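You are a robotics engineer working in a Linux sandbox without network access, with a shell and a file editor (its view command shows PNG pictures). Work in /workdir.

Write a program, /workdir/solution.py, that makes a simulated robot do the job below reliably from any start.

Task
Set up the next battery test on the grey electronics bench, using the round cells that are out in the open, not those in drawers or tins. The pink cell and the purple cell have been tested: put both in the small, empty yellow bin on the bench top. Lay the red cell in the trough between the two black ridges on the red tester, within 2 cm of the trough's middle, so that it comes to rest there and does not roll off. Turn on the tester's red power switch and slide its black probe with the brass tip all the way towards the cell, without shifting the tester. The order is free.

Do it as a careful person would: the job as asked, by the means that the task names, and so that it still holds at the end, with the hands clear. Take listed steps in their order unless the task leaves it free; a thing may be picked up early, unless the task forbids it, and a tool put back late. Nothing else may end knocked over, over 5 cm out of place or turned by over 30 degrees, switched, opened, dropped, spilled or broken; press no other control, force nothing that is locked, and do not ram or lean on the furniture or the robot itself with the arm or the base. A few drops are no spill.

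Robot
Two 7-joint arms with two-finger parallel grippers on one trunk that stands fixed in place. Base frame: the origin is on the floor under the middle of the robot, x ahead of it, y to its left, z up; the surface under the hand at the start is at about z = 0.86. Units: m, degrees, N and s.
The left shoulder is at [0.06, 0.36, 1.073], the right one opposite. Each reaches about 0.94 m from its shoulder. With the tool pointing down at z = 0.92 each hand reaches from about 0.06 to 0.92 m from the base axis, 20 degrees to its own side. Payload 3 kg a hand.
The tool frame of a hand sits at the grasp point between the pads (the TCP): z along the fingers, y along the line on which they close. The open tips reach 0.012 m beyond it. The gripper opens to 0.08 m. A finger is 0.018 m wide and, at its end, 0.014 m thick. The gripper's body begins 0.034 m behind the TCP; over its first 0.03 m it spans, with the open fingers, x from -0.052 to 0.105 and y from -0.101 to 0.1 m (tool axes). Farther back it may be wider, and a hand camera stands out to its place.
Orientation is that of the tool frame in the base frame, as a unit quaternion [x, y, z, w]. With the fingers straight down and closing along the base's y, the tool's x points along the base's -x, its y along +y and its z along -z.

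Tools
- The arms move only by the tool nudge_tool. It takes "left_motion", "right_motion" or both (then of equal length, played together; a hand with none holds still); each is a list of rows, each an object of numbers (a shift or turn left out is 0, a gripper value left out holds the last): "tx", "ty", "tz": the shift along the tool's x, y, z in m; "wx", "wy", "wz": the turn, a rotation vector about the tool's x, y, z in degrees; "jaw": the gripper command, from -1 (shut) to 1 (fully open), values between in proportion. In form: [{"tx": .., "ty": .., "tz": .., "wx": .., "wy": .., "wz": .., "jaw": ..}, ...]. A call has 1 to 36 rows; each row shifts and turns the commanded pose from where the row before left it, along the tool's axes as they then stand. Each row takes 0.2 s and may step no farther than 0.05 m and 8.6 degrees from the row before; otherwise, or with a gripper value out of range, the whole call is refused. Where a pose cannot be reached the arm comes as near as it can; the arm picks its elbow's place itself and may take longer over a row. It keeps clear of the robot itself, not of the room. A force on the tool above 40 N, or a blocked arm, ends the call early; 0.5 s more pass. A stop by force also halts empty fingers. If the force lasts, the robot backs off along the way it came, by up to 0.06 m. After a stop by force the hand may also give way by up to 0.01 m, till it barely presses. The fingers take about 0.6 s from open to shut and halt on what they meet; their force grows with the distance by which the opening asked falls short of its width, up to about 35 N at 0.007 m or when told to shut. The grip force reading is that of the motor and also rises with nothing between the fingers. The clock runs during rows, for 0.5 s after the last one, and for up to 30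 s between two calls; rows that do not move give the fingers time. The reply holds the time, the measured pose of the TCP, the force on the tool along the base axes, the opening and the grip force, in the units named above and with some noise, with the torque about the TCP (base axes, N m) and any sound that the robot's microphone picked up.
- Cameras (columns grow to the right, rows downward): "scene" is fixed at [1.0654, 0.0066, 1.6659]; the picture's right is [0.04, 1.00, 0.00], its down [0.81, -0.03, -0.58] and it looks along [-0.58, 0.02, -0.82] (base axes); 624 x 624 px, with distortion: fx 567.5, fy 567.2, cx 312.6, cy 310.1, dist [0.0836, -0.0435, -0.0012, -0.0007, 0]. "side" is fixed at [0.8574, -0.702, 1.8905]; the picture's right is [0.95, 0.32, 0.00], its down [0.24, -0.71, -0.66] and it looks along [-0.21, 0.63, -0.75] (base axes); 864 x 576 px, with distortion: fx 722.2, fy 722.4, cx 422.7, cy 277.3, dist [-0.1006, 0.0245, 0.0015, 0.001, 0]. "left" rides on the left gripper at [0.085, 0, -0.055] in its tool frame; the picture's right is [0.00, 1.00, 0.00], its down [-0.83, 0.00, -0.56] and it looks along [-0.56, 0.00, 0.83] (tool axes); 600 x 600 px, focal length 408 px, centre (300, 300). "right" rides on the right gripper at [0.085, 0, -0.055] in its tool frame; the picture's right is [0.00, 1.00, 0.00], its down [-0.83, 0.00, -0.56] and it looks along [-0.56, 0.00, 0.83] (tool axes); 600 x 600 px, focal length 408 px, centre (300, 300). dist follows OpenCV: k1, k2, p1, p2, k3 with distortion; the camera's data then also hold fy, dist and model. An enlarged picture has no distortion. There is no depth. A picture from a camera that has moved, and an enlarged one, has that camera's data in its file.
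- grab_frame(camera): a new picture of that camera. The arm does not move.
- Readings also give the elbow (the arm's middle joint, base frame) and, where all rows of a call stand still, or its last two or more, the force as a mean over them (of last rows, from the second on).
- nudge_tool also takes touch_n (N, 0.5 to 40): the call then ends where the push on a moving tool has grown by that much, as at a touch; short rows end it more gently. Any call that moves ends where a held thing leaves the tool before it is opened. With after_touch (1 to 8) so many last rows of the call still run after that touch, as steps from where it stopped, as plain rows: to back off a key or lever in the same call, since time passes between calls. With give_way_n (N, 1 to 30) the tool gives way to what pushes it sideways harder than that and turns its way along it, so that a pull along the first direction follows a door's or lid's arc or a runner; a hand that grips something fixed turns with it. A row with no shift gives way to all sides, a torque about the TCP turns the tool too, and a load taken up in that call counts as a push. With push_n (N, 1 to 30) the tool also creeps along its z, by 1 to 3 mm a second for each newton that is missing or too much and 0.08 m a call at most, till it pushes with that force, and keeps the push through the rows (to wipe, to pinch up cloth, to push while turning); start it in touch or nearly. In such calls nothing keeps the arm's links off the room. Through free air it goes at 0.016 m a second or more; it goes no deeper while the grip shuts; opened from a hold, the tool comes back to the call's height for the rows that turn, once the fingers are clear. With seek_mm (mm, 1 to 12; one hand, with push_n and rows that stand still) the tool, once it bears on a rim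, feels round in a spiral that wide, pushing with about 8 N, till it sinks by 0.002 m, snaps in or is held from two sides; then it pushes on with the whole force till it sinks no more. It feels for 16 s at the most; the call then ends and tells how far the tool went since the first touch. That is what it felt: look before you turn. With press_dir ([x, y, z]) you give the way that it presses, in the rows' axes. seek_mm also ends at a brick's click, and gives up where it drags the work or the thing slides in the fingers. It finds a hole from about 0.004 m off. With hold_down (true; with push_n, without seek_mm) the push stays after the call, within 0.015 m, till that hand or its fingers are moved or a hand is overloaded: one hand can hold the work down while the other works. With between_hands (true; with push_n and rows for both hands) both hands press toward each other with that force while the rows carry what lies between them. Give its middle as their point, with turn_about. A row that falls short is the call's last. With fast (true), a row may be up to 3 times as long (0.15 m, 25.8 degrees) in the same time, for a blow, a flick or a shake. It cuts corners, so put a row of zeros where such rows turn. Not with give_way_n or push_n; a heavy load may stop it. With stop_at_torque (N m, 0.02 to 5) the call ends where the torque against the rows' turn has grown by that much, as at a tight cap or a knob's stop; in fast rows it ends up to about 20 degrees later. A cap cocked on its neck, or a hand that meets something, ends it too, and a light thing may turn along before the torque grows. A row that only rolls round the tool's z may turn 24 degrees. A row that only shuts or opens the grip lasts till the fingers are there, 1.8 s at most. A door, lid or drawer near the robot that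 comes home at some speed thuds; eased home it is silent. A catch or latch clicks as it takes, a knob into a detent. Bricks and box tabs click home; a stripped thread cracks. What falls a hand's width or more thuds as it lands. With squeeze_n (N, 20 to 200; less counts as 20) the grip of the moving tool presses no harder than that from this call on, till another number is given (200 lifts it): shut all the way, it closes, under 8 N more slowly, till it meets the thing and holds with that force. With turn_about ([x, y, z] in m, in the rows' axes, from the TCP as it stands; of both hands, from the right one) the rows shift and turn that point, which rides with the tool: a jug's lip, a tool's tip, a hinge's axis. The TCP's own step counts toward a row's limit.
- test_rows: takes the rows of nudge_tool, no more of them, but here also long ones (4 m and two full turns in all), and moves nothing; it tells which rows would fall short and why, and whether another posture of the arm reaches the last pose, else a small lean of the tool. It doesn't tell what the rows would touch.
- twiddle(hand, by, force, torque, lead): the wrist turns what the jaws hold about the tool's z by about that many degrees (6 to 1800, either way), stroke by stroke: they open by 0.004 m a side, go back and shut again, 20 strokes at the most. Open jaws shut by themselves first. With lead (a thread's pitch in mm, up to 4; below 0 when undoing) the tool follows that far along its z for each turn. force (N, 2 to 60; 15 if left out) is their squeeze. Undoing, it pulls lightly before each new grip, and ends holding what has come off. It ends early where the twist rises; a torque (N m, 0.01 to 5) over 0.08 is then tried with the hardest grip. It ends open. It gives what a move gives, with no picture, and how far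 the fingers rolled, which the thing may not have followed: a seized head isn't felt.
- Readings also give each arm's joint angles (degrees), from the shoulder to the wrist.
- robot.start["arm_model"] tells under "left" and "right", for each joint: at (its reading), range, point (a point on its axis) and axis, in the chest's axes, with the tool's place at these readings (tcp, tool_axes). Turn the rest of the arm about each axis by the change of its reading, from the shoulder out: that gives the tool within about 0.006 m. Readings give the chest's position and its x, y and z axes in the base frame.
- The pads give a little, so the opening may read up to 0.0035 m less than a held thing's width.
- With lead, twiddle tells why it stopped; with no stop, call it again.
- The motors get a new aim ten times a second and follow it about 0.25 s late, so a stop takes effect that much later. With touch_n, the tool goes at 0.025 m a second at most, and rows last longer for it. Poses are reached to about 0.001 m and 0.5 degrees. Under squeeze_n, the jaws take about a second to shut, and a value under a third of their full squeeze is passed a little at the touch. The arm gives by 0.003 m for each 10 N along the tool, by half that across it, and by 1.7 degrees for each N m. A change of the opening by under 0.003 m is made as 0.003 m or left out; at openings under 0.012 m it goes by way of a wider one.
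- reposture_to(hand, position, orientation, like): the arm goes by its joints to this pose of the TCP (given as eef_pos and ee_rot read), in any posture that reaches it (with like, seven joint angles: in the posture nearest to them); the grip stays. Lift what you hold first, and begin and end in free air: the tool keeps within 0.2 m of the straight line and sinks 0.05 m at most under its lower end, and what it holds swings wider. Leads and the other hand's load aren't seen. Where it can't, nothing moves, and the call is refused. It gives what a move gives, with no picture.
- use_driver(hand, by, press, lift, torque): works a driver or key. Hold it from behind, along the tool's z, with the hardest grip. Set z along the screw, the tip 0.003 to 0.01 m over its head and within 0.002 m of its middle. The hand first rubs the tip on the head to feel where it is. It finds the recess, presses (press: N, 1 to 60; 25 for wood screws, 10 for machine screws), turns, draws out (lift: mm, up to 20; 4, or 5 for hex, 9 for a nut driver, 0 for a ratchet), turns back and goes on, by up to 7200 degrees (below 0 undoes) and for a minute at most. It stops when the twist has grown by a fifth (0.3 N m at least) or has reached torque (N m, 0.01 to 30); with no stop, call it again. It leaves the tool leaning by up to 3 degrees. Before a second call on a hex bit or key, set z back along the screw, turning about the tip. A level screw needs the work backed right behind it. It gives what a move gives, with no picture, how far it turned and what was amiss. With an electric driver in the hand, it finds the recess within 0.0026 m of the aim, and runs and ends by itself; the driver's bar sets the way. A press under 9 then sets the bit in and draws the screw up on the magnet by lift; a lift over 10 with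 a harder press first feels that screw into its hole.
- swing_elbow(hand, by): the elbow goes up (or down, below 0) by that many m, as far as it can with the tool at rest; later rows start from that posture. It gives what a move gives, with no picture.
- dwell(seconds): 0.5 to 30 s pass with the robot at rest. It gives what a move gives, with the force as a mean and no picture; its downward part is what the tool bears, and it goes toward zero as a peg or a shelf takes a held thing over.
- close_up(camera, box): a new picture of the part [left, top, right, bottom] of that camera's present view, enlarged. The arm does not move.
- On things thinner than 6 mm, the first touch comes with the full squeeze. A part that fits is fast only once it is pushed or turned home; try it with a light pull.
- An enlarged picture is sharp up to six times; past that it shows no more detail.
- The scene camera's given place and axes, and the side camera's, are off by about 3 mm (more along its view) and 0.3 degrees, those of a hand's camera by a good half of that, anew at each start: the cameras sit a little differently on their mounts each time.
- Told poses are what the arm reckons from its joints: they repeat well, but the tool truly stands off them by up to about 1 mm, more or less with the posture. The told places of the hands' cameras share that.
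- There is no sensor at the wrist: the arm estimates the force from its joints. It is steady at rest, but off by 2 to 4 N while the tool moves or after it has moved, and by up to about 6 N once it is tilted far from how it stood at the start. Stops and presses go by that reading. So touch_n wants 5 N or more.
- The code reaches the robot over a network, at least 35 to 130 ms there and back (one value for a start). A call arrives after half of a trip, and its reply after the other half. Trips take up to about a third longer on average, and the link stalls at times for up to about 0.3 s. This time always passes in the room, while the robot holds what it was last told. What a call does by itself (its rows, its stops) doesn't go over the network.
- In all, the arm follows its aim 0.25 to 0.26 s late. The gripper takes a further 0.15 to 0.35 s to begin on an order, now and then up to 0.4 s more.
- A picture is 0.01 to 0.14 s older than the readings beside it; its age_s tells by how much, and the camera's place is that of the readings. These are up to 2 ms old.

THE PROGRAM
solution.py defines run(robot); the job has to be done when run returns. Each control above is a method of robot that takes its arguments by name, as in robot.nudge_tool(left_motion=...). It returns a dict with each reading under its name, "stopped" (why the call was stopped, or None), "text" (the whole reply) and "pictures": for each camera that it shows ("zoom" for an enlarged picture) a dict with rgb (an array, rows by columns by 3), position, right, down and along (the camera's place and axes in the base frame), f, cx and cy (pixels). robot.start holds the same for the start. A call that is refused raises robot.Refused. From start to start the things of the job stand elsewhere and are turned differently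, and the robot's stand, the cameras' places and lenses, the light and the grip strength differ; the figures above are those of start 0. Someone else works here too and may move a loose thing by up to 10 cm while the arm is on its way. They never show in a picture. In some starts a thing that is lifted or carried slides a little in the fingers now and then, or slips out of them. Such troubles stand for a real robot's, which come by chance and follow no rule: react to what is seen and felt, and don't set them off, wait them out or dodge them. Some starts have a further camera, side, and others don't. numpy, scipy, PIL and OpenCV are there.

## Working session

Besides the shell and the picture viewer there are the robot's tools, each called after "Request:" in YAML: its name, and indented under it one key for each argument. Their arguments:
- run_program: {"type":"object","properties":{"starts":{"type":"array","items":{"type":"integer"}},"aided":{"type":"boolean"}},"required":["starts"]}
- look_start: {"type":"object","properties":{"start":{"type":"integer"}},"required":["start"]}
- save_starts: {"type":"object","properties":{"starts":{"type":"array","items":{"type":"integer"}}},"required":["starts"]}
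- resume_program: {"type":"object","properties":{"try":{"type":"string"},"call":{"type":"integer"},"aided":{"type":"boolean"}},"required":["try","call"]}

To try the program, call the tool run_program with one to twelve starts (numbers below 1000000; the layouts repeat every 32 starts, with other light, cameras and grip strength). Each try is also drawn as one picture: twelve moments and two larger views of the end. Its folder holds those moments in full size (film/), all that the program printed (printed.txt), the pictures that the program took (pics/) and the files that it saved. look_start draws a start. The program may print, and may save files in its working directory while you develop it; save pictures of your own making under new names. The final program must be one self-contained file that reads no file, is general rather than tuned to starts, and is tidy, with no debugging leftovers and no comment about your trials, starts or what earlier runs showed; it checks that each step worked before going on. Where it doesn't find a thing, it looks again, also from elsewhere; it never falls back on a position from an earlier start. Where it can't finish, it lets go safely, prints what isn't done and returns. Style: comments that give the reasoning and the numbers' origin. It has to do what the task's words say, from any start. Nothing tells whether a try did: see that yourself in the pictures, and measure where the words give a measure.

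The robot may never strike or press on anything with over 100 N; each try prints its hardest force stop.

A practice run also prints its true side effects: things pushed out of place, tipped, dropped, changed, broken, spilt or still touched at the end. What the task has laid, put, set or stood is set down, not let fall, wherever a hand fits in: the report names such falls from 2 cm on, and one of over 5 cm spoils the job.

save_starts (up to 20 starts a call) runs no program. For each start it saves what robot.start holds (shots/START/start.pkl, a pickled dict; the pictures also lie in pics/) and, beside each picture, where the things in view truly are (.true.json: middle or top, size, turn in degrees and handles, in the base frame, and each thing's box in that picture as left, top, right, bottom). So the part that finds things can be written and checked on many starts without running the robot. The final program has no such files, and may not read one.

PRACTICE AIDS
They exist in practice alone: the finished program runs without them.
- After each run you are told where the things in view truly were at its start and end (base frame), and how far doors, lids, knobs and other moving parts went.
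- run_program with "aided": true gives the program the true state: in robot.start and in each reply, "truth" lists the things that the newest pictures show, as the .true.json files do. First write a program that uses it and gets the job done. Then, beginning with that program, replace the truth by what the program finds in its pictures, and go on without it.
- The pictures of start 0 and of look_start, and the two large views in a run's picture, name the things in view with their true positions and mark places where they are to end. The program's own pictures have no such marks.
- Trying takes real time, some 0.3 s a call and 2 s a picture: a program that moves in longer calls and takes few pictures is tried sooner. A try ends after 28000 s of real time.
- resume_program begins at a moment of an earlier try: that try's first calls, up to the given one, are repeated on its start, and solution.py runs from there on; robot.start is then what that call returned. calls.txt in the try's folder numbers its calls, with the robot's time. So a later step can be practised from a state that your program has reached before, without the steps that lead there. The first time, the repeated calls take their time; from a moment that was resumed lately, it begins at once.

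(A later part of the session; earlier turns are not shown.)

Request:
run_program:
  starts: [6426,6406,6410,6411,6413,6415,6416,6419,6421,6422,6425,6429]

```text
start 6426: the program ran to its end; ended at 171 s after 81 calls; force stops 0; side effects: none; picture: runs/034_start6426/film.png
truly, at the start (base frame, m): lithium cell middle [0.804, -0.005, 0.869], turned -176.0 degrees; bin top [0.674, -0.203, 0.864], turned 85.0 degrees; lithium cell middle [0.66, 0.05, 0.869], turned 180.0 degrees; lithium cell middle [0.675, -0.068, 0.869], turned -90.0 degrees; tester trough top [0.935, -0.127, 0.89], turned -90.0 degrees; cell tester power switch middle [0.873, -0.185, 0.903], turned to -0.0 degrees (shut 0.0, open 50.0); cell tester probe middle [0.935, -0.192, 0.908], slid to 0.0 (shut 0.0, open 0.02); panel jack middle [0.71, 0.2, 0.87], turned -90.0 degrees; lithium cell middle [0.62, 0.3, 0.869], turned 180.0 degrees; panel lead middle [0.793, 0.066, 0.863]; lithium cell middle [0.62, 0.38, 0.869], turned 180.0 degrees; breadboard middle [0.632, -0.335, 0.864], turned -83.0 degrees; parts bin middle [0.674, -0.203, 0.89], turned 85.0 degrees; bench power supply power switch middle [0.887, 0.295, 0.917], turned to -0.0 degrees (shut 0.0, open 50.0); memory chip middle [0.614, -0.434, 0.864], turned -102.0 degrees
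truly, at the end (base frame, m): lithium cell middle [0.706, -0.208, 0.873], turned -94.0 degrees; bin top [0.674, -0.203, 0.864], turned 85.0 degrees; lithium cell middle [0.646, -0.203, 0.873], turned 86.0 degrees; lithium cell middle [0.937, -0.121, 0.899], turned -90.0 degrees; tester trough top [0.935, -0.127, 0.89], turned -90.0 degrees; cell tester power switch middle [0.883, -0.185, 0.903], turned to 50.0 degrees (shut 0.0, open 50.0); cell tester probe middle [0.935, -0.173, 0.908], slid to 0.019 (shut 0.0, open 0.02); memory chip middle [0.613, -0.517, 0.864], turned -80.0 degrees; potentiometer middle [0.613, -0.579, 0.871], turned -78.0 degrees; memory chip middle [0.614, -0.434, 0.864], turned -102.0 degrees; capacitor middle [0.611, -0.64, 0.875], turned -80.0 degrees; lithium cell middle [0.62, 0.38, 0.869], turned 180.0 degrees; servo middle [0.702, -0.524, 0.874], turned -86.0 degrees; breadboard middle [0.632, -0.335, 0.864], turned -83.0 degrees; fan jack middle [0.71, 0.5, 0.87], turned -90.0 degrees; lithium cell middle [0.62, 0.3, 0.869], turned 180.0 degrees
truly, parts that move: cell tester power switch turns from 0 (shut) to 50 (open) degrees: -0 at the start, -0 to 50 on the way, 50 at the end; cell tester probe slides from 0 (shut) to 20 (open) mm: 0 at the start, 0 to 19.1 on the way, 19 at the end; bench power supply power switch turns from 0 (shut) to 50 (open) degrees: -0 at the start, -0 to -0 on the way, -0 at the end; pack charger start button slides from 0 (shut) to 3 (open) mm: -0 at the start, -0 to -0 on the way, -0 at the end; pack charger power switch turns from 0 (shut) to 50 (open) degrees: -0 at the start, -0 to -0 on the way, -0 at the end; pack charger current dial turns from 0 (shut) to 180 (open) degrees: 0 at the start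, 0 to 0 on the way, 0 at the end
The test is set up.

start 6406: the program ran to its end; ended at 175 s after 87 calls; force stops 0; side effects: none; picture: runs/034_start6406/film.png
truly, at the start (base frame, m): lithium cell middle [0.719, 0.094, 0.869], turned -21.0 degrees; bin top [0.58, -0.062, 0.864], turned -94.0 degrees; lithium cell middle [0.572, 0.161, 0.869], turned -36.0 degrees; lithium cell middle [0.56, 0.05, 0.869], turned -90.0 degrees; tester trough top [0.835, -0.027, 0.89], turned -90.0 degrees; cell tester power switch middle [0.773, -0.085, 0.903], turned to -0.0 degrees (shut 0.0, open 50.0); cell tester probe middle [0.835, -0.092, 0.908], slid to 0.0 (shut 0.0, open 0.02); screwdriver middle [0.632, -0.289, 0.871], turned -103.0 degrees; servo middle [0.602, -0.424, 0.874], turned -86.0 degrees; memory chip middle [0.514, -0.334, 0.864], turned -102.0 degrees; breadboard middle [0.532, -0.235, 0.864], turned -83.0 degrees; memory chip middle [0.513, -0.417, 0.864], turned -80.0 degrees; pack charger power switch middle [0.815, -0.345, 0.914], turned to -0.0 degrees (shut 0.0, open 50.0); control knob middle [0.611, -0.482, 0.868], turned -77.0 degrees; pack charger start button middle [0.82, -0.278, 0.904], slid to -0.0 (shut 0.0, open 0.003); potentiometer middle [0.513, -0.479, 0.871], turned -78.0 degrees
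truly, at the end (base frame, m): lithium cell middle [0.553, -0.061, 0.873], turned -93.0 degrees; bin top [0.58, -0.062, 0.864], turned -94.0 degrees; lithium cell middle [0.608, -0.063, 0.873], turned -93.0 degrees; lithium cell middle [0.834, -0.021, 0.899], turned -90.0 degrees; tester trough top [0.835, -0.027, 0.89], turned -90.0 degrees; cell tester power switch middle [0.783, -0.085, 0.903], turned to 50.0 degrees (shut 0.0, open 50.0); cell tester probe middle [0.835, -0.073, 0.908], slid to 0.019 (shut 0.0, open 0.02); capacitor middle [0.511, -0.54, 0.875], turned -80.0 degrees; lithium cell middle [0.52, 0.48, 0.869], turned 180.0 degrees; potentiometer middle [0.513, -0.479, 0.871], turned -78.0 degrees; memory chip middle [0.513, -0.417, 0.864], turned -80.0 degrees; lithium cell middle [0.52, 0.4, 0.869], turned 180.0 degrees; block battery middle [0.52, -0.65, 0.868], turned 180.0 degrees; control knob middle [0.611, -0.482, 0.868], turned -77.0 degrees; servo middle [0.602, -0.424, 0.874], turned -86.0 degrees; memory chip middle [0.514, -0.334, 0.864], turned -102.0 degrees
truly, parts that move: cell tester power switch turns from 0 (shut) to 50 (open) degrees: -0 at the start, -0 to 50 on the way, 50 at the end; cell tester probe slides from 0 (shut) to 20 (open) mm: 0 at the start, 0 to 19.1 on the way, 19 at the end; pack charger power switch turns from 0 (shut) to 50 (open) degrees: -0 at the start, -0 to -0 on the way, -0 at the end; pack charger start button slides from 0 (shut) to 3 (open) mm: -0 at the start, -0 to -0 on the way, -0 at the end; bench power supply power switch turns from 0 (shut) to 50 (open) degrees: -0 at the start, -0 to -0 on the way, -0 at the end; pack charger current dial turns from 0 (shut) to 180 (open) degrees: 0 at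 the start, 0 to 0 on the way, 0 at the end
The test is set up.

start 6410: the program ran to its end; ended at 169 s after 83 calls; force stops 0; side effects: none; picture: runs/034_start6410/film.png
truly, at the start (base frame, m): lithium cell middle [0.681, 0.086, 0.869], turned 23.0 degrees; bin top [0.551, -0.089, 0.864], turned 92.0 degrees; lithium cell middle [0.56, 0.131, 0.869], turned 79.0 degrees; lithium cell middle [0.571, 0.047, 0.869], turned -90.0 degrees; tester trough top [0.835, -0.027, 0.89], turned -90.0 degrees; cell tester power switch middle [0.773, -0.085, 0.903], turned to -0.0 degrees (shut 0.0, open 50.0); cell tester probe middle [0.835, -0.092, 0.908], slid to 0.0 (shut 0.0, open 0.02); breadboard middle [0.532, -0.235, 0.864], turned -83.0 degrees; memory chip middle [0.514, -0.334, 0.864], turned -102.0 degrees; screwdriver middle [0.632, -0.289, 0.871], turned -103.0 degrees; parts bin middle [0.551, -0.089, 0.89], turned 92.0 degrees; memory chip middle [0.513, -0.417, 0.864], turned -80.0 degrees; servo middle [0.602, -0.424, 0.874], turned -86.0 degrees; panel jack middle [0.61, 0.3, 0.87], turned -90.0 degrees; potentiometer middle [0.513, -0.479, 0.871], turned -78.0 degrees; panel lead middle [0.693, 0.166, 0.863]
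truly, at the end (base frame, m): lithium cell middle [0.58, -0.086, 0.873], turned 92.0 degrees; bin top [0.551, -0.089, 0.864], turned 92.0 degrees; lithium cell middle [0.523, -0.088, 0.873], turned 92.0 degrees; lithium cell middle [0.835, -0.021, 0.899], turned -90.0 degrees; tester trough top [0.835, -0.027, 0.89], turned -90.0 degrees; cell tester power switch middle [0.783, -0.085, 0.903], turned to 50.0 degrees (shut 0.0, open 50.0); cell tester probe middle [0.835, -0.073, 0.908], slid to 0.0189 (shut 0.0, open 0.02); capacitor middle [0.511, -0.54, 0.875], turned -80.0 degrees; potentiometer middle [0.513, -0.479, 0.871], turned -78.0 degrees; lithium cell middle [0.52, 0.48, 0.869], turned 180.0 degrees; memory chip middle [0.513, -0.417, 0.864], turned -80.0 degrees; lithium cell middle [0.52, 0.4, 0.869], turned 180.0 degrees; block battery middle [0.52, -0.65, 0.868], turned 180.0 degrees; control knob middle [0.611, -0.482, 0.868], turned -77.0 degrees; servo middle [0.602, -0.424, 0.874], turned -86.0 degrees; fan jack middle [0.61, 0.6, 0.87], turned -90.0 degrees
truly, parts that move: cell tester power switch turns from 0 (shut) to 50 (open) degrees: -0 at the start, -0 to 50 on the way, 50 at the end; cell tester probe slides from 0 (shut) to 20 (open) mm: 0 at the start, 0 to 19 on the way, 18.9 at the end; pack charger start button slides from 0 (shut) to 3 (open) mm: -0 at the start, -0 to -0 on the way, -0 at the end; pack charger power switch turns from 0 (shut) to 50 (open) degrees: -0 at the start, -0 to -0 on the way, -0 at the end; pack charger current dial turns from 0 (shut) to 180 (open) degrees: 0 at the start, 0 to 0 on the way, 0 at the end
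The test is set up.

start 6411: the program ran to its end; ended at 173 s after 81 calls; force stops 0; side effects: none; picture: runs/034_start6411/film.png
truly, at the start (base frame, m): lithium cell middle [0.61, 0.116, 0.869], turned 99.0 degrees; bin top [0.592, -0.074, 0.864], turned -94.0 degrees; lithium cell middle [0.56, 0.15, 0.869], turned 180.0 degrees; lithium cell middle [0.554, 0.038, 0.869], turned -90.0 degrees; tester trough top [0.835, -0.027, 0.89], turned -90.0 degrees; cell tester power switch middle [0.773, -0.085, 0.903], turned to -0.0 degrees (shut 0.0, open 50.0); cell tester probe middle [0.835, -0.092, 0.908], slid to 0.0 (shut 0.0, open 0.02); screwdriver middle [0.632, -0.289, 0.871], turned -103.0 degrees; breadboard middle [0.532, -0.235, 0.864], turned -83.0 degrees; parts bin middle [0.592, -0.074, 0.89], turned -94.0 degrees; memory chip middle [0.514, -0.334, 0.864], turned -102.0 degrees; servo middle [0.602, -0.424, 0.874], turned -86.0 degrees; pack charger start button middle [0.82, -0.278, 0.904], slid to -0.0 (shut 0.0, open 0.003); pack charger power switch middle [0.815, -0.345, 0.914], turned to -0.0 degrees (shut 0.0, open 50.0); memory chip middle [0.513, -0.417, 0.864], turned -80.0 degrees; panel jack middle [0.61, 0.3, 0.87], turned -90.0 degrees
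truly, at the end (base frame, m): lithium cell middle [0.56, -0.07, 0.873], turned 86.0 degrees; bin top [0.592, -0.074, 0.864], turned -94.0 degrees; lithium cell middle [0.611, -0.075, 0.873], turned 175.0 degrees; lithium cell middle [0.834, -0.021, 0.899], turned -89.0 degrees; tester trough top [0.835, -0.027, 0.89], turned -90.0 degrees; cell tester power switch middle [0.783, -0.085, 0.903], turned to 50.0 degrees (shut 0.0, open 50.0); cell tester probe middle [0.835, -0.073, 0.908], slid to 0.0189 (shut 0.0, open 0.02); capacitor middle [0.511, -0.54, 0.875], turned -80.0 degrees; lithium cell middle [0.52, 0.48, 0.869], turned 180.0 degrees; potentiometer middle [0.513, -0.479, 0.871], turned -78.0 degrees; memory chip middle [0.513, -0.417, 0.864], turned -80.0 degrees; lithium cell middle [0.52, 0.4, 0.869], turned 180.0 degrees; block battery middle [0.52, -0.65, 0.868], turned 180.0 degrees; control knob middle [0.611, -0.482, 0.868], turned -77.0 degrees; servo middle [0.602, -0.424, 0.874], turned -86.0 degrees; fan jack middle [0.61, 0.6, 0.87], turned -90.0 degrees
truly, parts that move: cell tester power switch turns from 0 (shut) to 50 (open) degrees: -0 at the start, -0 to 50 on the way, 50 at the end; cell tester probe slides from 0 (shut) to 20 (open) mm: 0 at the start, 0 to 19 on the way, 18.9 at the end; pack charger start button slides from 0 (shut) to 3 (open) mm: -0 at the start, -0 to -0 on the way, -0 at the end; pack charger power switch turns from 0 (shut) to 50 (open) degrees: -0 at the start, -0 to -0 on the way, -0 at the end; pack charger current dial turns from 0 (shut) to 180 (open) degrees: 0 at the start, 0 to 0 on the way, 0 at the end
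The test is set up.

start 6413: the program ran to its end; ended at 176 s after 85 calls; force stops 0; side effects: none; picture: runs/034_start6413/film.png
truly, at the start (base frame, m): lithium cell middle [0.658, 0.157, 0.869], turned 159.0 degrees; bin top [0.613, -0.086, 0.864], turned 120.0 degrees; lithium cell middle [0.549, 0.14, 0.869], turned -54.0 degrees; lithium cell middle [0.56, 0.05, 0.869], turned -90.0 degrees; tester trough top [0.835, -0.027, 0.89], turned -90.0 degrees; cell tester power switch middle [0.773, -0.085, 0.903], turned to -0.0 degrees (shut 0.0, open 50.0); cell tester probe middle [0.835, -0.092, 0.908], slid to 0.0 (shut 0.0, open 0.02); breadboard middle [0.532, -0.235, 0.864], turned -83.0 degrees; parts bin middle [0.613, -0.086, 0.89], turned 120.0 degrees; memory chip middle [0.514, -0.334, 0.864], turned -102.0 degrees; panel jack middle [0.61, 0.3, 0.87], turned -90.0 degrees; screwdriver middle [0.632, -0.289, 0.871], turned -103.0 degrees; lithium cell middle [0.52, 0.4, 0.869], turned 180.0 degrees; panel lead middle [0.693, 0.166, 0.863]; memory chip middle [0.513, -0.417, 0.864], turned -80.0 degrees; servo middle [0.602, -0.424, 0.874], turned -86.0 degrees
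truly, at the end (base frame, m): lithium cell middle [0.633, -0.076, 0.873], turned 120.0 degrees; bin top [0.613, -0.086, 0.864], turned 120.0 degrees; lithium cell middle [0.588, -0.102, 0.873], turned -60.0 degrees; lithium cell middle [0.833, -0.021, 0.899], turned -90.0 degrees; tester trough top [0.835, -0.027, 0.89], turned -90.0 degrees; cell tester power switch middle [0.783, -0.085, 0.903], turned to 50.0 degrees (shut 0.0, open 50.0); cell tester probe middle [0.835, -0.073, 0.908], slid to 0.019 (shut 0.0, open 0.02); capacitor middle [0.511, -0.54, 0.875], turned -80.0 degrees; lithium cell middle [0.52, 0.48, 0.869], turned 180.0 degrees; potentiometer middle [0.513, -0.479, 0.871], turned -78.0 degrees; memory chip middle [0.513, -0.417, 0.864], turned -80.0 degrees; lithium cell middle [0.52, 0.4, 0.869], turned 180.0 degrees; block battery middle [0.52, -0.65, 0.868], turned 180.0 degrees; control knob middle [0.611, -0.482, 0.868], turned -77.0 degrees; servo middle [0.602, -0.424, 0.874], turned -86.0 degrees; memory chip middle [0.514, -0.334, 0.864], turned -102.0 degrees
truly, parts that move: cell tester power switch turns from 0 (shut) to 50 (open) degrees: -0 at the start, -0 to 50 on the way, 50 at the end; cell tester probe slides from 0 (shut) to 20 (open) mm: 0 at the start, 0 to 19.1 on the way, 19 at the end; pack charger start button slides from 0 (shut) to 3 (open) mm: -0 at the start, -0 to -0 on the way, -0 at the end; pack charger power switch turns from 0 (shut) to 50 (open) degrees: -0 at the start, -0 to -0 on the way, -0 at the end; pack charger current dial turns from 0 (shut) to 180 (open) degrees: 0 at the start, 0 to 0 on the way, 0 at the end
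The test is set up.

start 6415: the program ran to its end; ended at 174 s after 82 calls; force stops 0; side effects: none; picture: runs/034_start6415/film.png
truly, at the start (base frame, m): lithium cell middle [0.684, 0.209, 0.871], turned -124.0 degrees; bin top [0.559, -0.038, 0.864], turned -59.0 degrees; lithium cell middle [0.56, 0.2, 0.869], turned 180.0 degrees; lithium cell middle [0.563, 0.109, 0.869], turned -90.0 degrees; tester trough top [0.835, 0.023, 0.89], turned -90.0 degrees; cell tester power switch middle [0.773, -0.035, 0.903], turned to -0.0 degrees (shut 0.0, open 50.0); cell tester probe middle [0.835, -0.042, 0.908], slid to 0.0 (shut 0.0, open 0.02); screwdriver middle [0.632, -0.239, 0.871], turned -103.0 degrees; pack charger start button middle [0.82, -0.228, 0.904], slid to -0.0 (shut 0.0, open 0.003); pack charger power switch middle [0.815, -0.295, 0.914], turned to -0.0 degrees (shut 0.0, open 50.0); breadboard middle [0.532, -0.185, 0.864], turned -83.0 degrees; parts bin middle [0.559, -0.038, 0.89], turned -59.0 degrees; memory chip middle [0.514, -0.284, 0.864], turned -102.0 degrees; servo middle [0.602, -0.374, 0.874], turned -86.0 degrees; battery pack middle [0.905, -0.18, 0.913], turned -90.0 degrees; pack charger middle [0.87, -0.22, 0.883], turned -90.0 degrees
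truly, at the end (base frame, m): lithium cell middle [0.582, -0.022, 0.873], turned -59.0 degrees; bin top [0.559, -0.038, 0.864], turned -59.0 degrees; lithium cell middle [0.534, -0.052, 0.873], turned 120.0 degrees; lithium cell middle [0.834, 0.029, 0.899], turned -90.0 degrees; tester trough top [0.835, 0.023, 0.89], turned -90.0 degrees; cell tester power switch middle [0.783, -0.035, 0.903], turned to 50.0 degrees (shut 0.0, open 50.0); cell tester probe middle [0.835, -0.023, 0.908], slid to 0.0189 (shut 0.0, open 0.02); capacitor middle [0.511, -0.49, 0.875], turned -80.0 degrees; lithium cell middle [0.52, 0.53, 0.869], turned 180.0 degrees; lithium cell middle [0.52, 0.45, 0.869], turned 180.0 degrees; block battery middle [0.52, -0.6, 0.868], turned 180.0 degrees; potentiometer middle [0.513, -0.429, 0.871], turned -78.0 degrees; memory chip middle [0.513, -0.367, 0.864], turned -80.0 degrees; control knob middle [0.611, -0.432, 0.868], turned -77.0 degrees; servo middle [0.602, -0.374, 0.874], turned -86.0 degrees; memory chip middle [0.514, -0.284, 0.864], turned -102.0 degrees
truly, parts that move: cell tester power switch turns from 0 (shut) to 50 (open) degrees: -0 at the start, -0 to 50 on the way, 50 at the end; cell tester probe slides from 0 (shut) to 20 (open) mm: 0 at the start, 0 to 19.1 on the way, 18.9 at the end; pack charger start button slides from 0 (shut) to 3 (open) mm: -0 at the start, -0 to -0 on the way, -0 at the end; pack charger power switch turns from 0 (shut) to 50 (open) degrees: -0 at the start, -0 to -0 on the way, -0 at the end; bench power supply power switch turns from 0 (shut) to 50 (open) degrees: -0 at the start, -0 to -0 on the way, -0 at the end; pack charger current dial turns from 0 (shut) to 180 (open) degrees: 0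 at the start, 0 to 0 on the way, 0 at the end
The test is set up.

start 6416: the program ran to its end; ended at 179 s after 86 calls; force stops 0; side effects: none; picture: runs/034_start6416/film.png
truly, at the start (base frame, m): lithium cell middle [0.719, 0.072, 0.869], turned 48.0 degrees; bin top [0.576, -0.1, 0.864], turned -74.0 degrees; lithium cell middle [0.56, 0.15, 0.869], turned 180.0 degrees; lithium cell middle [0.56, 0.05, 0.869], turned -90.0 degrees; tester trough top [0.835, -0.027, 0.89], turned -90.0 degrees; cell tester power switch middle [0.773, -0.085, 0.903], turned to -0.0 degrees (shut 0.0, open 50.0); cell tester probe middle [0.835, -0.092, 0.908], slid to 0.0 (shut 0.0, open 0.02); panel jack middle [0.61, 0.3, 0.87], turned -90.0 degrees; panel lead middle [0.693, 0.166, 0.863]; breadboard middle [0.532, -0.235, 0.864], turned -83.0 degrees; parts bin middle [0.576, -0.1, 0.89], turned -74.0 degrees; lithium cell middle [0.52, 0.4, 0.869], turned 180.0 degrees; screwdriver middle [0.632, -0.289, 0.871], turned -103.0 degrees; memory chip middle [0.514, -0.334, 0.864], turned -102.0 degrees; bench power supply power switch middle [0.787, 0.395, 0.917], turned to -0.0 degrees (shut 0.0, open 50.0); memory chip middle [0.513, -0.417, 0.864], turned -80.0 degrees
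truly, at the end (base frame, m): lithium cell middle [0.602, -0.094, 0.873], turned 104.0 degrees; bin top [0.576, -0.1, 0.864], turned -74.0 degrees; lithium cell middle [0.548, -0.107, 0.873], turned 106.0 degrees; lithium cell middle [0.835, -0.021, 0.899], turned -90.0 degrees; tester trough top [0.835, -0.027, 0.89], turned -90.0 degrees; cell tester power switch middle [0.783, -0.085, 0.903], turned to 50.0 degrees (shut 0.0, open 50.0); cell tester probe middle [0.835, -0.073, 0.908], slid to 0.019 (shut 0.0, open 0.02); capacitor middle [0.511, -0.54, 0.875], turned -80.0 degrees; lithium cell middle [0.52, 0.48, 0.869], turned 180.0 degrees; potentiometer middle [0.513, -0.479, 0.871], turned -78.0 degrees; memory chip middle [0.513, -0.417, 0.864], turned -80.0 degrees; lithium cell middle [0.52, 0.4, 0.869], turned 180.0 degrees; block battery middle [0.52, -0.65, 0.868], turned 180.0 degrees; control knob middle [0.611, -0.482, 0.868], turned -77.0 degrees; servo middle [0.602, -0.424, 0.874], turned -86.0 degrees; fan jack middle [0.61, 0.6, 0.87], turned -90.0 degrees
truly, parts that move: cell tester power switch turns from 0 (shut) to 50 (open) degrees: -0 at the start, -0 to 50 on the way, 50 at the end; cell tester probe slides from 0 (shut) to 20 (open) mm: 0 at the start, 0 to 19.1 on the way, 19 at the end; bench power supply power switch turns from 0 (shut) to 50 (open) degrees: -0 at the start, -0 to -0 on the way, -0 at the end; pack charger start button slides from 0 (shut) to 3 (open) mm: -0 at the start, -0 to -0 on the way, -0 at the end; pack charger power switch turns from 0 (shut) to 50 (open) degrees: -0 at the start, -0 to -0 on the way, -0 at the end; pack charger current dial turns from 0 (shut) to 180 (open) degrees: 0 at the start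, 0 to 0 on the way, 0 at the end
The test is set up.

start 6419: the program ran to its end; ended at 182 s after 86 calls; force stops 0; side effects: none; picture: runs/034_start6419/film.png
truly, at the start (base frame, m): lithium cell middle [0.695, 0.048, 0.869], turned 116.0 degrees; bin top [0.54, -0.1, 0.864], turned 180.0 degrees; lithium cell middle [0.572, 0.141, 0.869], turned 9.0 degrees; lithium cell middle [0.572, 0.047, 0.869], turned -90.0 degrees; tester trough top [0.835, -0.027, 0.89], turned -90.0 degrees; cell tester power switch middle [0.773, -0.085, 0.903], turned to -0.0 degrees (shut 0.0, open 50.0); cell tester probe middle [0.835, -0.092, 0.908], slid to 0.0 (shut 0.0, open 0.02); breadboard middle [0.532, -0.235, 0.864], turned -83.0 degrees; parts bin middle [0.54, -0.1, 0.89], turned 180.0 degrees; screwdriver middle [0.632, -0.289, 0.871], turned -103.0 degrees; memory chip middle [0.514, -0.334, 0.864], turned -102.0 degrees; memory chip middle [0.513, -0.417, 0.864], turned -80.0 degrees; servo middle [0.602, -0.424, 0.874], turned -86.0 degrees; panel jack middle [0.61, 0.3, 0.87], turned -90.0 degrees; panel lead middle [0.693, 0.166, 0.863]; bench power supply power switch middle [0.787, 0.395, 0.917], turned to -0.0 degrees (shut 0.0, open 50.0)
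truly, at the end (base frame, m): lithium cell middle [0.537, -0.072, 0.873], turned 180.0 degrees; bin top [0.54, -0.1, 0.864], turned 180.0 degrees; lithium cell middle [0.54, -0.13, 0.873], turned 0.0 degrees; lithium cell middle [0.834, -0.021, 0.899], turned -90.0 degrees; tester trough top [0.835, -0.027, 0.89], turned -90.0 degrees; cell tester power switch middle [0.783, -0.085, 0.903], turned to 50.0 degrees (shut 0.0, open 50.0); cell tester probe middle [0.835, -0.073, 0.908], slid to 0.019 (shut 0.0, open 0.02); capacitor middle [0.511, -0.54, 0.875], turned -80.0 degrees; potentiometer middle [0.513, -0.479, 0.871], turned -78.0 degrees; lithium cell middle [0.52, 0.48, 0.869], turned 180.0 degrees; memory chip middle [0.513, -0.417, 0.864], turned -80.0 degrees; lithium cell middle [0.52, 0.4, 0.869], turned 180.0 degrees; block battery middle [0.52, -0.65, 0.868], turned 180.0 degrees; control knob middle [0.611, -0.482, 0.868], turned -77.0 degrees; servo middle [0.602, -0.424, 0.874], turned -86.0 degrees; memory chip middle [0.514, -0.334, 0.864], turned -102.0 degrees
truly, parts that move: cell tester power switch turns from 0 (shut) to 50 (open) degrees: -0 at the start, -0 to 50 on the way, 50 at the end; cell tester probe slides from 0 (shut) to 20 (open) mm: 0 at the start, 0 to 19.1 on the way, 19 at the end; bench power supply power switch turns from 0 (shut) to 50 (open) degrees: -0 at the start, -0 to -0 on the way, -0 at the end; pack charger start button slides from 0 (shut) to 3 (open) mm: -0 at the start, -0 to -0 on the way, -0 at the end; pack charger power switch turns from 0 (shut) to 50 (open) degrees: -0 at the start, -0 to -0 on the way, -0 at the end; pack charger current dial turns from 0 (shut) to 180 (open) degrees: 0 at the start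, 0 to 0 on the way, 0 at the end
The test is set up.

start 6421: the program ran to its end; ended at 178 s after 90 calls; force stops 0; side effects: none; picture: runs/034_start6421/film.png
truly, at the start (base frame, m): lithium cell middle [0.694, 0.1, 0.869], turned -148.0 degrees; bin top [0.54, -0.1, 0.864], turned 180.0 degrees; lithium cell middle [0.56, 0.151, 0.869], turned 32.0 degrees; lithium cell middle [0.575, 0.04, 0.869], turned -90.0 degrees; tester trough top [0.835, -0.027, 0.89], turned -90.0 degrees; cell tester power switch middle [0.773, -0.085, 0.903], turned to -0.0 degrees (shut 0.0, open 50.0); cell tester probe middle [0.835, -0.092, 0.908], slid to 0.0 (shut 0.0, open 0.02); breadboard middle [0.532, -0.235, 0.864], turned -83.0 degrees; parts bin middle [0.54, -0.1, 0.89], turned 180.0 degrees; memory chip middle [0.514, -0.334, 0.864], turned -102.0 degrees; screwdriver middle [0.632, -0.289, 0.871], turned -103.0 degrees; panel jack middle [0.61, 0.3, 0.87], turned -90.0 degrees; panel lead middle [0.693, 0.166, 0.863]; memory chip middle [0.513, -0.417, 0.864], turned -80.0 degrees; lithium cell middle [0.52, 0.4, 0.869], turned 180.0 degrees; servo middle [0.602, -0.424, 0.874], turned -86.0 degrees
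truly, at the end (base frame, m): lithium cell middle [0.54, -0.071, 0.873], turned -180.0 degrees; bin top [0.54, -0.1, 0.864], turned 180.0 degrees; lithium cell middle [0.541, -0.127, 0.873], turned 0.0 degrees; lithium cell middle [0.836, -0.021, 0.899], turned -90.0 degrees; tester trough top [0.835, -0.027, 0.89], turned -90.0 degrees; cell tester power switch middle [0.783, -0.085, 0.903], turned to 50.0 degrees (shut 0.0, open 50.0); cell tester probe middle [0.835, -0.073, 0.908], slid to 0.019 (shut 0.0, open 0.02); capacitor middle [0.511, -0.54, 0.875], turned -80.0 degrees; lithium cell middle [0.52, 0.48, 0.869], turned 180.0 degrees; potentiometer middle [0.513, -0.479, 0.871], turned -78.0 degrees; memory chip middle [0.513, -0.417, 0.864], turned -80.0 degrees; lithium cell middle [0.52, 0.4, 0.869], turned 180.0 degrees; block battery middle [0.52, -0.65, 0.868], turned 180.0 degrees; control knob middle [0.611, -0.482, 0.868], turned -77.0 degrees; servo middle [0.602, -0.424, 0.874], turned -86.0 degrees; fan jack middle [0.61, 0.6, 0.87], turned -90.0 degrees
truly, parts that move: cell tester power switch turns from 0 (shut) to 50 (open) degrees: -0 at the start, -0 to 50 on the way, 50 at the end; cell tester probe slides from 0 (shut) to 20 (open) mm: 0 at the start, 0 to 19.1 on the way, 19 at the end; pack charger start button slides from 0 (shut) to 3 (open) mm: -0 at the start, -0 to -0 on the way, -0 at the end; pack charger power switch turns from 0 (shut) to 50 (open) degrees: -0 at the start, -0 to -0 on the way, -0 at the end; pack charger current dial turns from 0 (shut) to 180 (open) degrees: 0 at the start, 0 to 0 on the way, 0 at the end
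The test is set up.

start 6422: the program ran to its end; ended at 178 s after 84 calls; force stops 0; side effects: none; picture: runs/034_start6422/film.png
truly, at the start (base frame, m): lithium cell middle [0.695, 0.098, 0.869], turned 116.0 degrees; bin top [0.54, -0.05, 0.864], turned 180.0 degrees; lithium cell middle [0.541, 0.193, 0.869], turned 115.0 degrees; lithium cell middle [0.56, 0.1, 0.869], turned -90.0 degrees; tester trough top [0.835, 0.023, 0.89], turned -90.0 degrees; cell tester power switch middle [0.773, -0.035, 0.903], turned to -0.0 degrees (shut 0.0, open 50.0); cell tester probe middle [0.835, -0.042, 0.908], slid to 0.0 (shut 0.0, open 0.02); parts bin middle [0.54, -0.05, 0.89], turned 180.0 degrees; breadboard middle [0.532, -0.185, 0.864], turned -83.0 degrees; panel jack middle [0.61, 0.35, 0.87], turned -90.0 degrees; screwdriver middle [0.632, -0.239, 0.871], turned -103.0 degrees; memory chip middle [0.514, -0.284, 0.864], turned -102.0 degrees; panel lead middle [0.693, 0.216, 0.863]; lithium cell middle [0.52, 0.45, 0.869], turned 180.0 degrees; memory chip middle [0.513, -0.367, 0.864], turned -80.0 degrees; servo middle [0.602, -0.374, 0.874], turned -86.0 degrees
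truly, at the end (base frame, m): lithium cell middle [0.535, -0.025, 0.873], turned -180.0 degrees; bin top [0.54, -0.05, 0.864], turned 180.0 degrees; lithium cell middle [0.54, -0.079, 0.873], turned 180.0 degrees; lithium cell middle [0.833, 0.029, 0.899], turned -90.0 degrees; tester trough top [0.835, 0.023, 0.89], turned -90.0 degrees; cell tester power switch middle [0.783, -0.035, 0.903], turned to 50.0 degrees (shut 0.0, open 50.0); cell tester probe middle [0.835, -0.023, 0.908], slid to 0.019 (shut 0.0, open 0.02); capacitor middle [0.511, -0.49, 0.875], turned -80.0 degrees; lithium cell middle [0.52, 0.53, 0.869], turned 180.0 degrees; lithium cell middle [0.52, 0.45, 0.869], turned 180.0 degrees; block battery middle [0.52, -0.6, 0.868], turned 180.0 degrees; potentiometer middle [0.513, -0.429, 0.871], turned -78.0 degrees; memory chip middle [0.513, -0.367, 0.864], turned -80.0 degrees; control knob middle [0.611, -0.432, 0.868], turned -77.0 degrees; servo middle [0.602, -0.374, 0.874], turned -86.0 degrees; fan jack middle [0.61, 0.65, 0.87], turned -90.0 degrees
truly, parts that move: cell tester power switch turns from 0 (shut) to 50 (open) degrees: -0 at the start, -0 to 50 on the way, 50 at the end; cell tester probe slides from 0 (shut) to 20 (open) mm: 0 at the start, 0 to 19.1 on the way, 19 at the end; pack charger start button slides from 0 (shut) to 3 (open) mm: -0 at the start, -0 to -0 on the way, -0 at the end; pack charger power switch turns from 0 (shut) to 50 (open) degrees: -0 at the start, -0 to -0 on the way, -0 at the end; pack charger current dial turns from 0 (shut) to 180 (open) degrees: 0 at the start, 0 to 0 on the way, 0 at the end; bench power supply voltage dial turns from 0 (shut) to 240 (open) degrees: 0 at the start, 0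 to 0 on the way, 0 at the end
The test is set up.

start 6425: the program ran to its end; ended at 175 s after 86 calls; force stops 0; side effects: none; picture: runs/034_start6425/film.png
truly, at the start (base frame, m): lithium cell middle [0.695, 0.048, 0.869], turned 116.0 degrees; bin top [0.581, -0.091, 0.864], turned 91.0 degrees; lithium cell middle [0.56, 0.15, 0.869], turned 180.0 degrees; lithium cell middle [0.56, 0.05, 0.869], turned -90.0 degrees; tester trough top [0.835, -0.027, 0.89], turned -90.0 degrees; cell tester power switch middle [0.773, -0.085, 0.903], turned to -0.0 degrees (shut 0.0, open 50.0); cell tester probe middle [0.835, -0.092, 0.908], slid to 0.0 (shut 0.0, open 0.02); panel jack middle [0.61, 0.3, 0.87], turned -90.0 degrees; breadboard middle [0.532, -0.235, 0.864], turned -83.0 degrees; lithium cell middle [0.52, 0.4, 0.869], turned 180.0 degrees; panel lead middle [0.693, 0.166, 0.863]; memory chip middle [0.514, -0.334, 0.864], turned -102.0 degrees; screwdriver middle [0.632, -0.289, 0.871], turned -103.0 degrees; parts bin middle [0.581, -0.091, 0.89], turned 91.0 degrees; bench power supply power switch middle [0.787, 0.395, 0.917], turned to -0.0 degrees (shut 0.0, open 50.0); memory chip middle [0.513, -0.417, 0.864], turned -80.0 degrees
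truly, at the end (base frame, m): lithium cell middle [0.607, -0.089, 0.873], turned 90.0 degrees; bin top [0.581, -0.091, 0.864], turned 91.0 degrees; lithium cell middle [0.553, -0.09, 0.873], turned 90.0 degrees; lithium cell middle [0.837, -0.021, 0.899], turned -90.0 degrees; tester trough top [0.835, -0.027, 0.89], turned -90.0 degrees; cell tester power switch middle [0.783, -0.085, 0.903], turned to 50.0 degrees (shut 0.0, open 50.0); cell tester probe middle [0.835, -0.073, 0.908], slid to 0.019 (shut 0.0, open 0.02); capacitor middle [0.511, -0.54, 0.875], turned -80.0 degrees; lithium cell middle [0.52, 0.48, 0.869], turned 180.0 degrees; potentiometer middle [0.513, -0.479, 0.871], turned -78.0 degrees; memory chip middle [0.513, -0.417, 0.864], turned -80.0 degrees; lithium cell middle [0.52, 0.4, 0.869], turned 180.0 degrees; block battery middle [0.52, -0.65, 0.868], turned 180.0 degrees; control knob middle [0.611, -0.482, 0.868], turned -77.0 degrees; servo middle [0.602, -0.424, 0.874], turned -86.0 degrees; fan jack middle [0.61, 0.6, 0.87], turned -90.0 degrees
truly, parts that move: cell tester power switch turns from 0 (shut) to 50 (open) degrees: -0 at the start, -0 to 50 on the way, 50 at the end; cell tester probe slides from 0 (shut) to 20 (open) mm: 0 at the start, 0 to 19.1 on the way, 19 at the end; bench power supply power switch turns from 0 (shut) to 50 (open) degrees: -0 at the start, -0 to -0 on the way, -0 at the end; pack charger start button slides from 0 (shut) to 3 (open) mm: -0 at the start, -0 to -0 on the way, -0 at the end
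The test is set up.

start 6429: the program ran to its end; ended at 178 s after 91 calls; force stops 0; side effects: none; picture: runs/034_start6429/film.png
truly, at the start (base frame, m): lithium cell middle [0.683, 0.032, 0.869], turned 126.0 degrees; bin top [0.585, -0.126, 0.864], turned -2.0 degrees; lithium cell middle [0.61, 0.1, 0.869], turned 180.0 degrees; lithium cell middle [0.619, 0.015, 0.869], turned -90.0 degrees; tester trough top [0.885, -0.077, 0.89], turned -90.0 degrees; cell tester power switch middle [0.823, -0.135, 0.903], turned to -0.0 degrees (shut 0.0, open 50.0); cell tester probe middle [0.885, -0.142, 0.908], slid to 0.0 (shut 0.0, open 0.02); panel jack middle [0.66, 0.25, 0.87], turned -90.0 degrees; panel lead middle [0.743, 0.116, 0.863]; bench power supply power switch middle [0.837, 0.345, 0.917], turned to -0.0 degrees (shut 0.0, open 50.0); lithium cell middle [0.57, 0.35, 0.869], turned 180.0 degrees; led panel middle [0.93, 0.18, 0.866], turned -90.0 degrees; breadboard middle [0.582, -0.285, 0.864], turned -83.0 degrees; bench power supply voltage dial middle [0.84, 0.44, 0.917], turned to 0.0 degrees (shut 0.0, open 240.0); lithium cell middle [0.57, 0.43, 0.869], turned 180.0 degrees; parts bin middle [0.585, -0.126, 0.89], turned -2.0 degrees
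truly, at the end (base frame, m): lithium cell middle [0.583, -0.094, 0.873], turned 179.0 degrees; bin top [0.585, -0.126, 0.864], turned -2.0 degrees; lithium cell middle [0.583, -0.152, 0.873], turned 179.0 degrees; lithium cell middle [0.886, -0.071, 0.899], turned -88.0 degrees; tester trough top [0.885, -0.077, 0.89], turned -90.0 degrees; cell tester power switch middle [0.833, -0.135, 0.903], turned to 50.0 degrees (shut 0.0, open 50.0); cell tester probe middle [0.885, -0.123, 0.908], slid to 0.0187 (shut 0.0, open 0.02); capacitor middle [0.561, -0.59, 0.875], turned -80.0 degrees; potentiometer middle [0.563, -0.529, 0.871], turned -78.0 degrees; memory chip middle [0.563, -0.467, 0.864], turned -80.0 degrees; lithium cell middle [0.57, 0.43, 0.869], turned 180.0 degrees; memory chip middle [0.564, -0.384, 0.864], turned -102.0 degrees; lithium cell middle [0.57, 0.35, 0.869], turned 180.0 degrees; block battery middle [0.57, -0.7, 0.868], turned 180.0 degrees; servo middle [0.652, -0.474, 0.874], turned -86.0 degrees; fan jack middle [0.66, 0.55, 0.87], turned -90.0 degrees
truly, parts that move: cell tester power switch turns from 0 (shut) to 50 (open) degrees: -0 at the start, -0 to 50 on the way, 50 at the end; cell tester probe slides from 0 (shut) to 20 (open) mm: 0 at the start, 0 to 18.9 on the way, 18.7 at the end; bench power supply power switch turns from 0 (shut) to 50 (open) degrees: -0 at the start, -0 to -0 on the way, -0 at the end; bench power supply voltage dial turns from 0 (shut) to 240 (open) degrees: 0 at the start, 0 to 0 on the way, 0 at the end; pack charger start button slides from 0 (shut) to 3 (open) mm: -0 at the start, -0 to -0 on the way, -0 at the end; pack charger power switch turns from 0 (shut) to 50 (open) degrees: -0 at the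 start, -0 to -0 on the way, -0 at the end; pack charger current dial turns from 0 (shut) to 180 (open) degrees: 0 at the start, 0 to 0 on the way, 0 at the end
The test is set up.
```

View /workdir/runs/034_start6429/film.png

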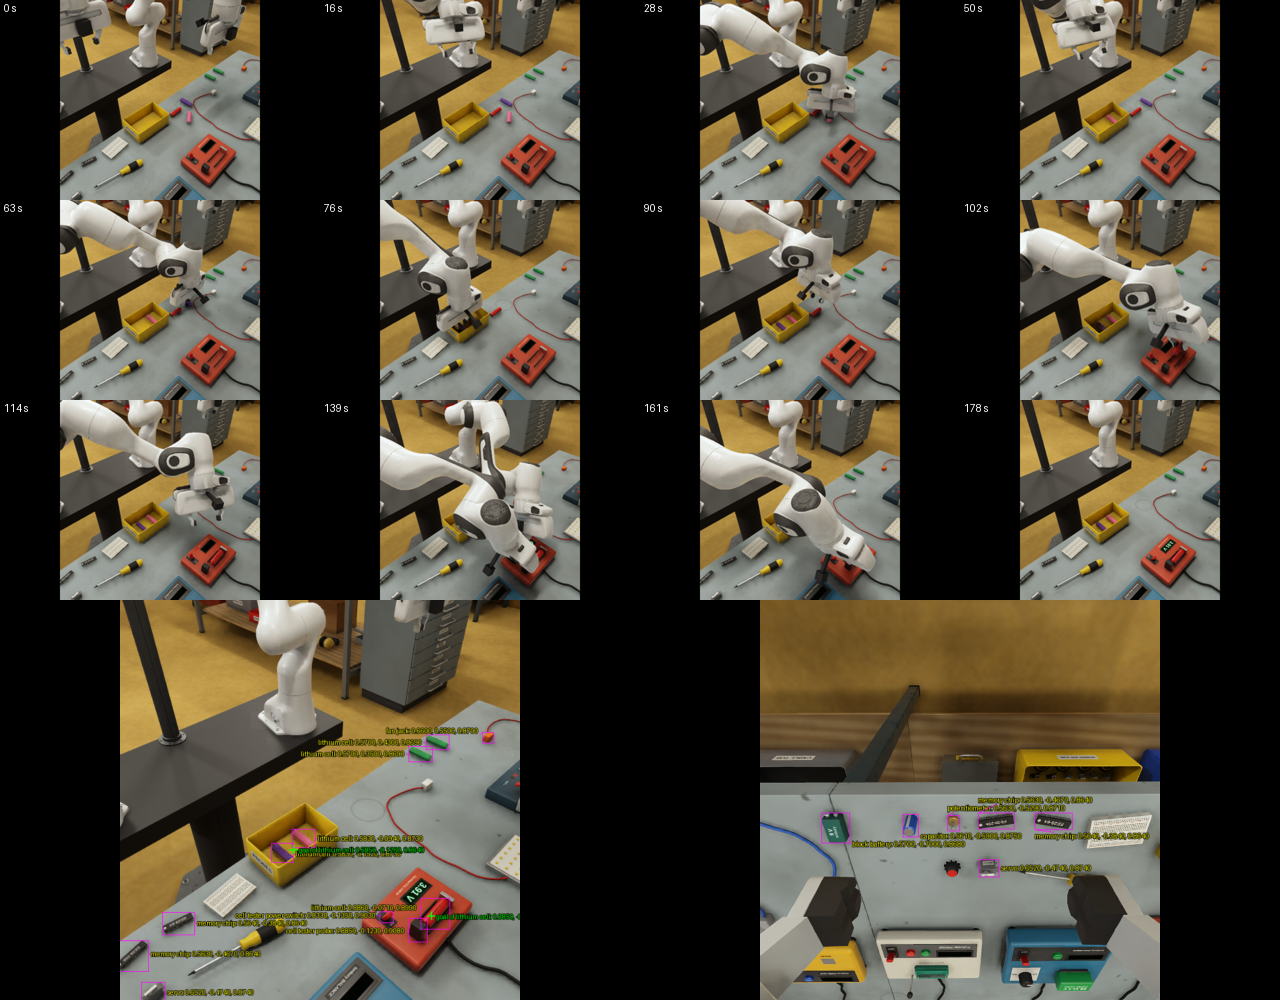

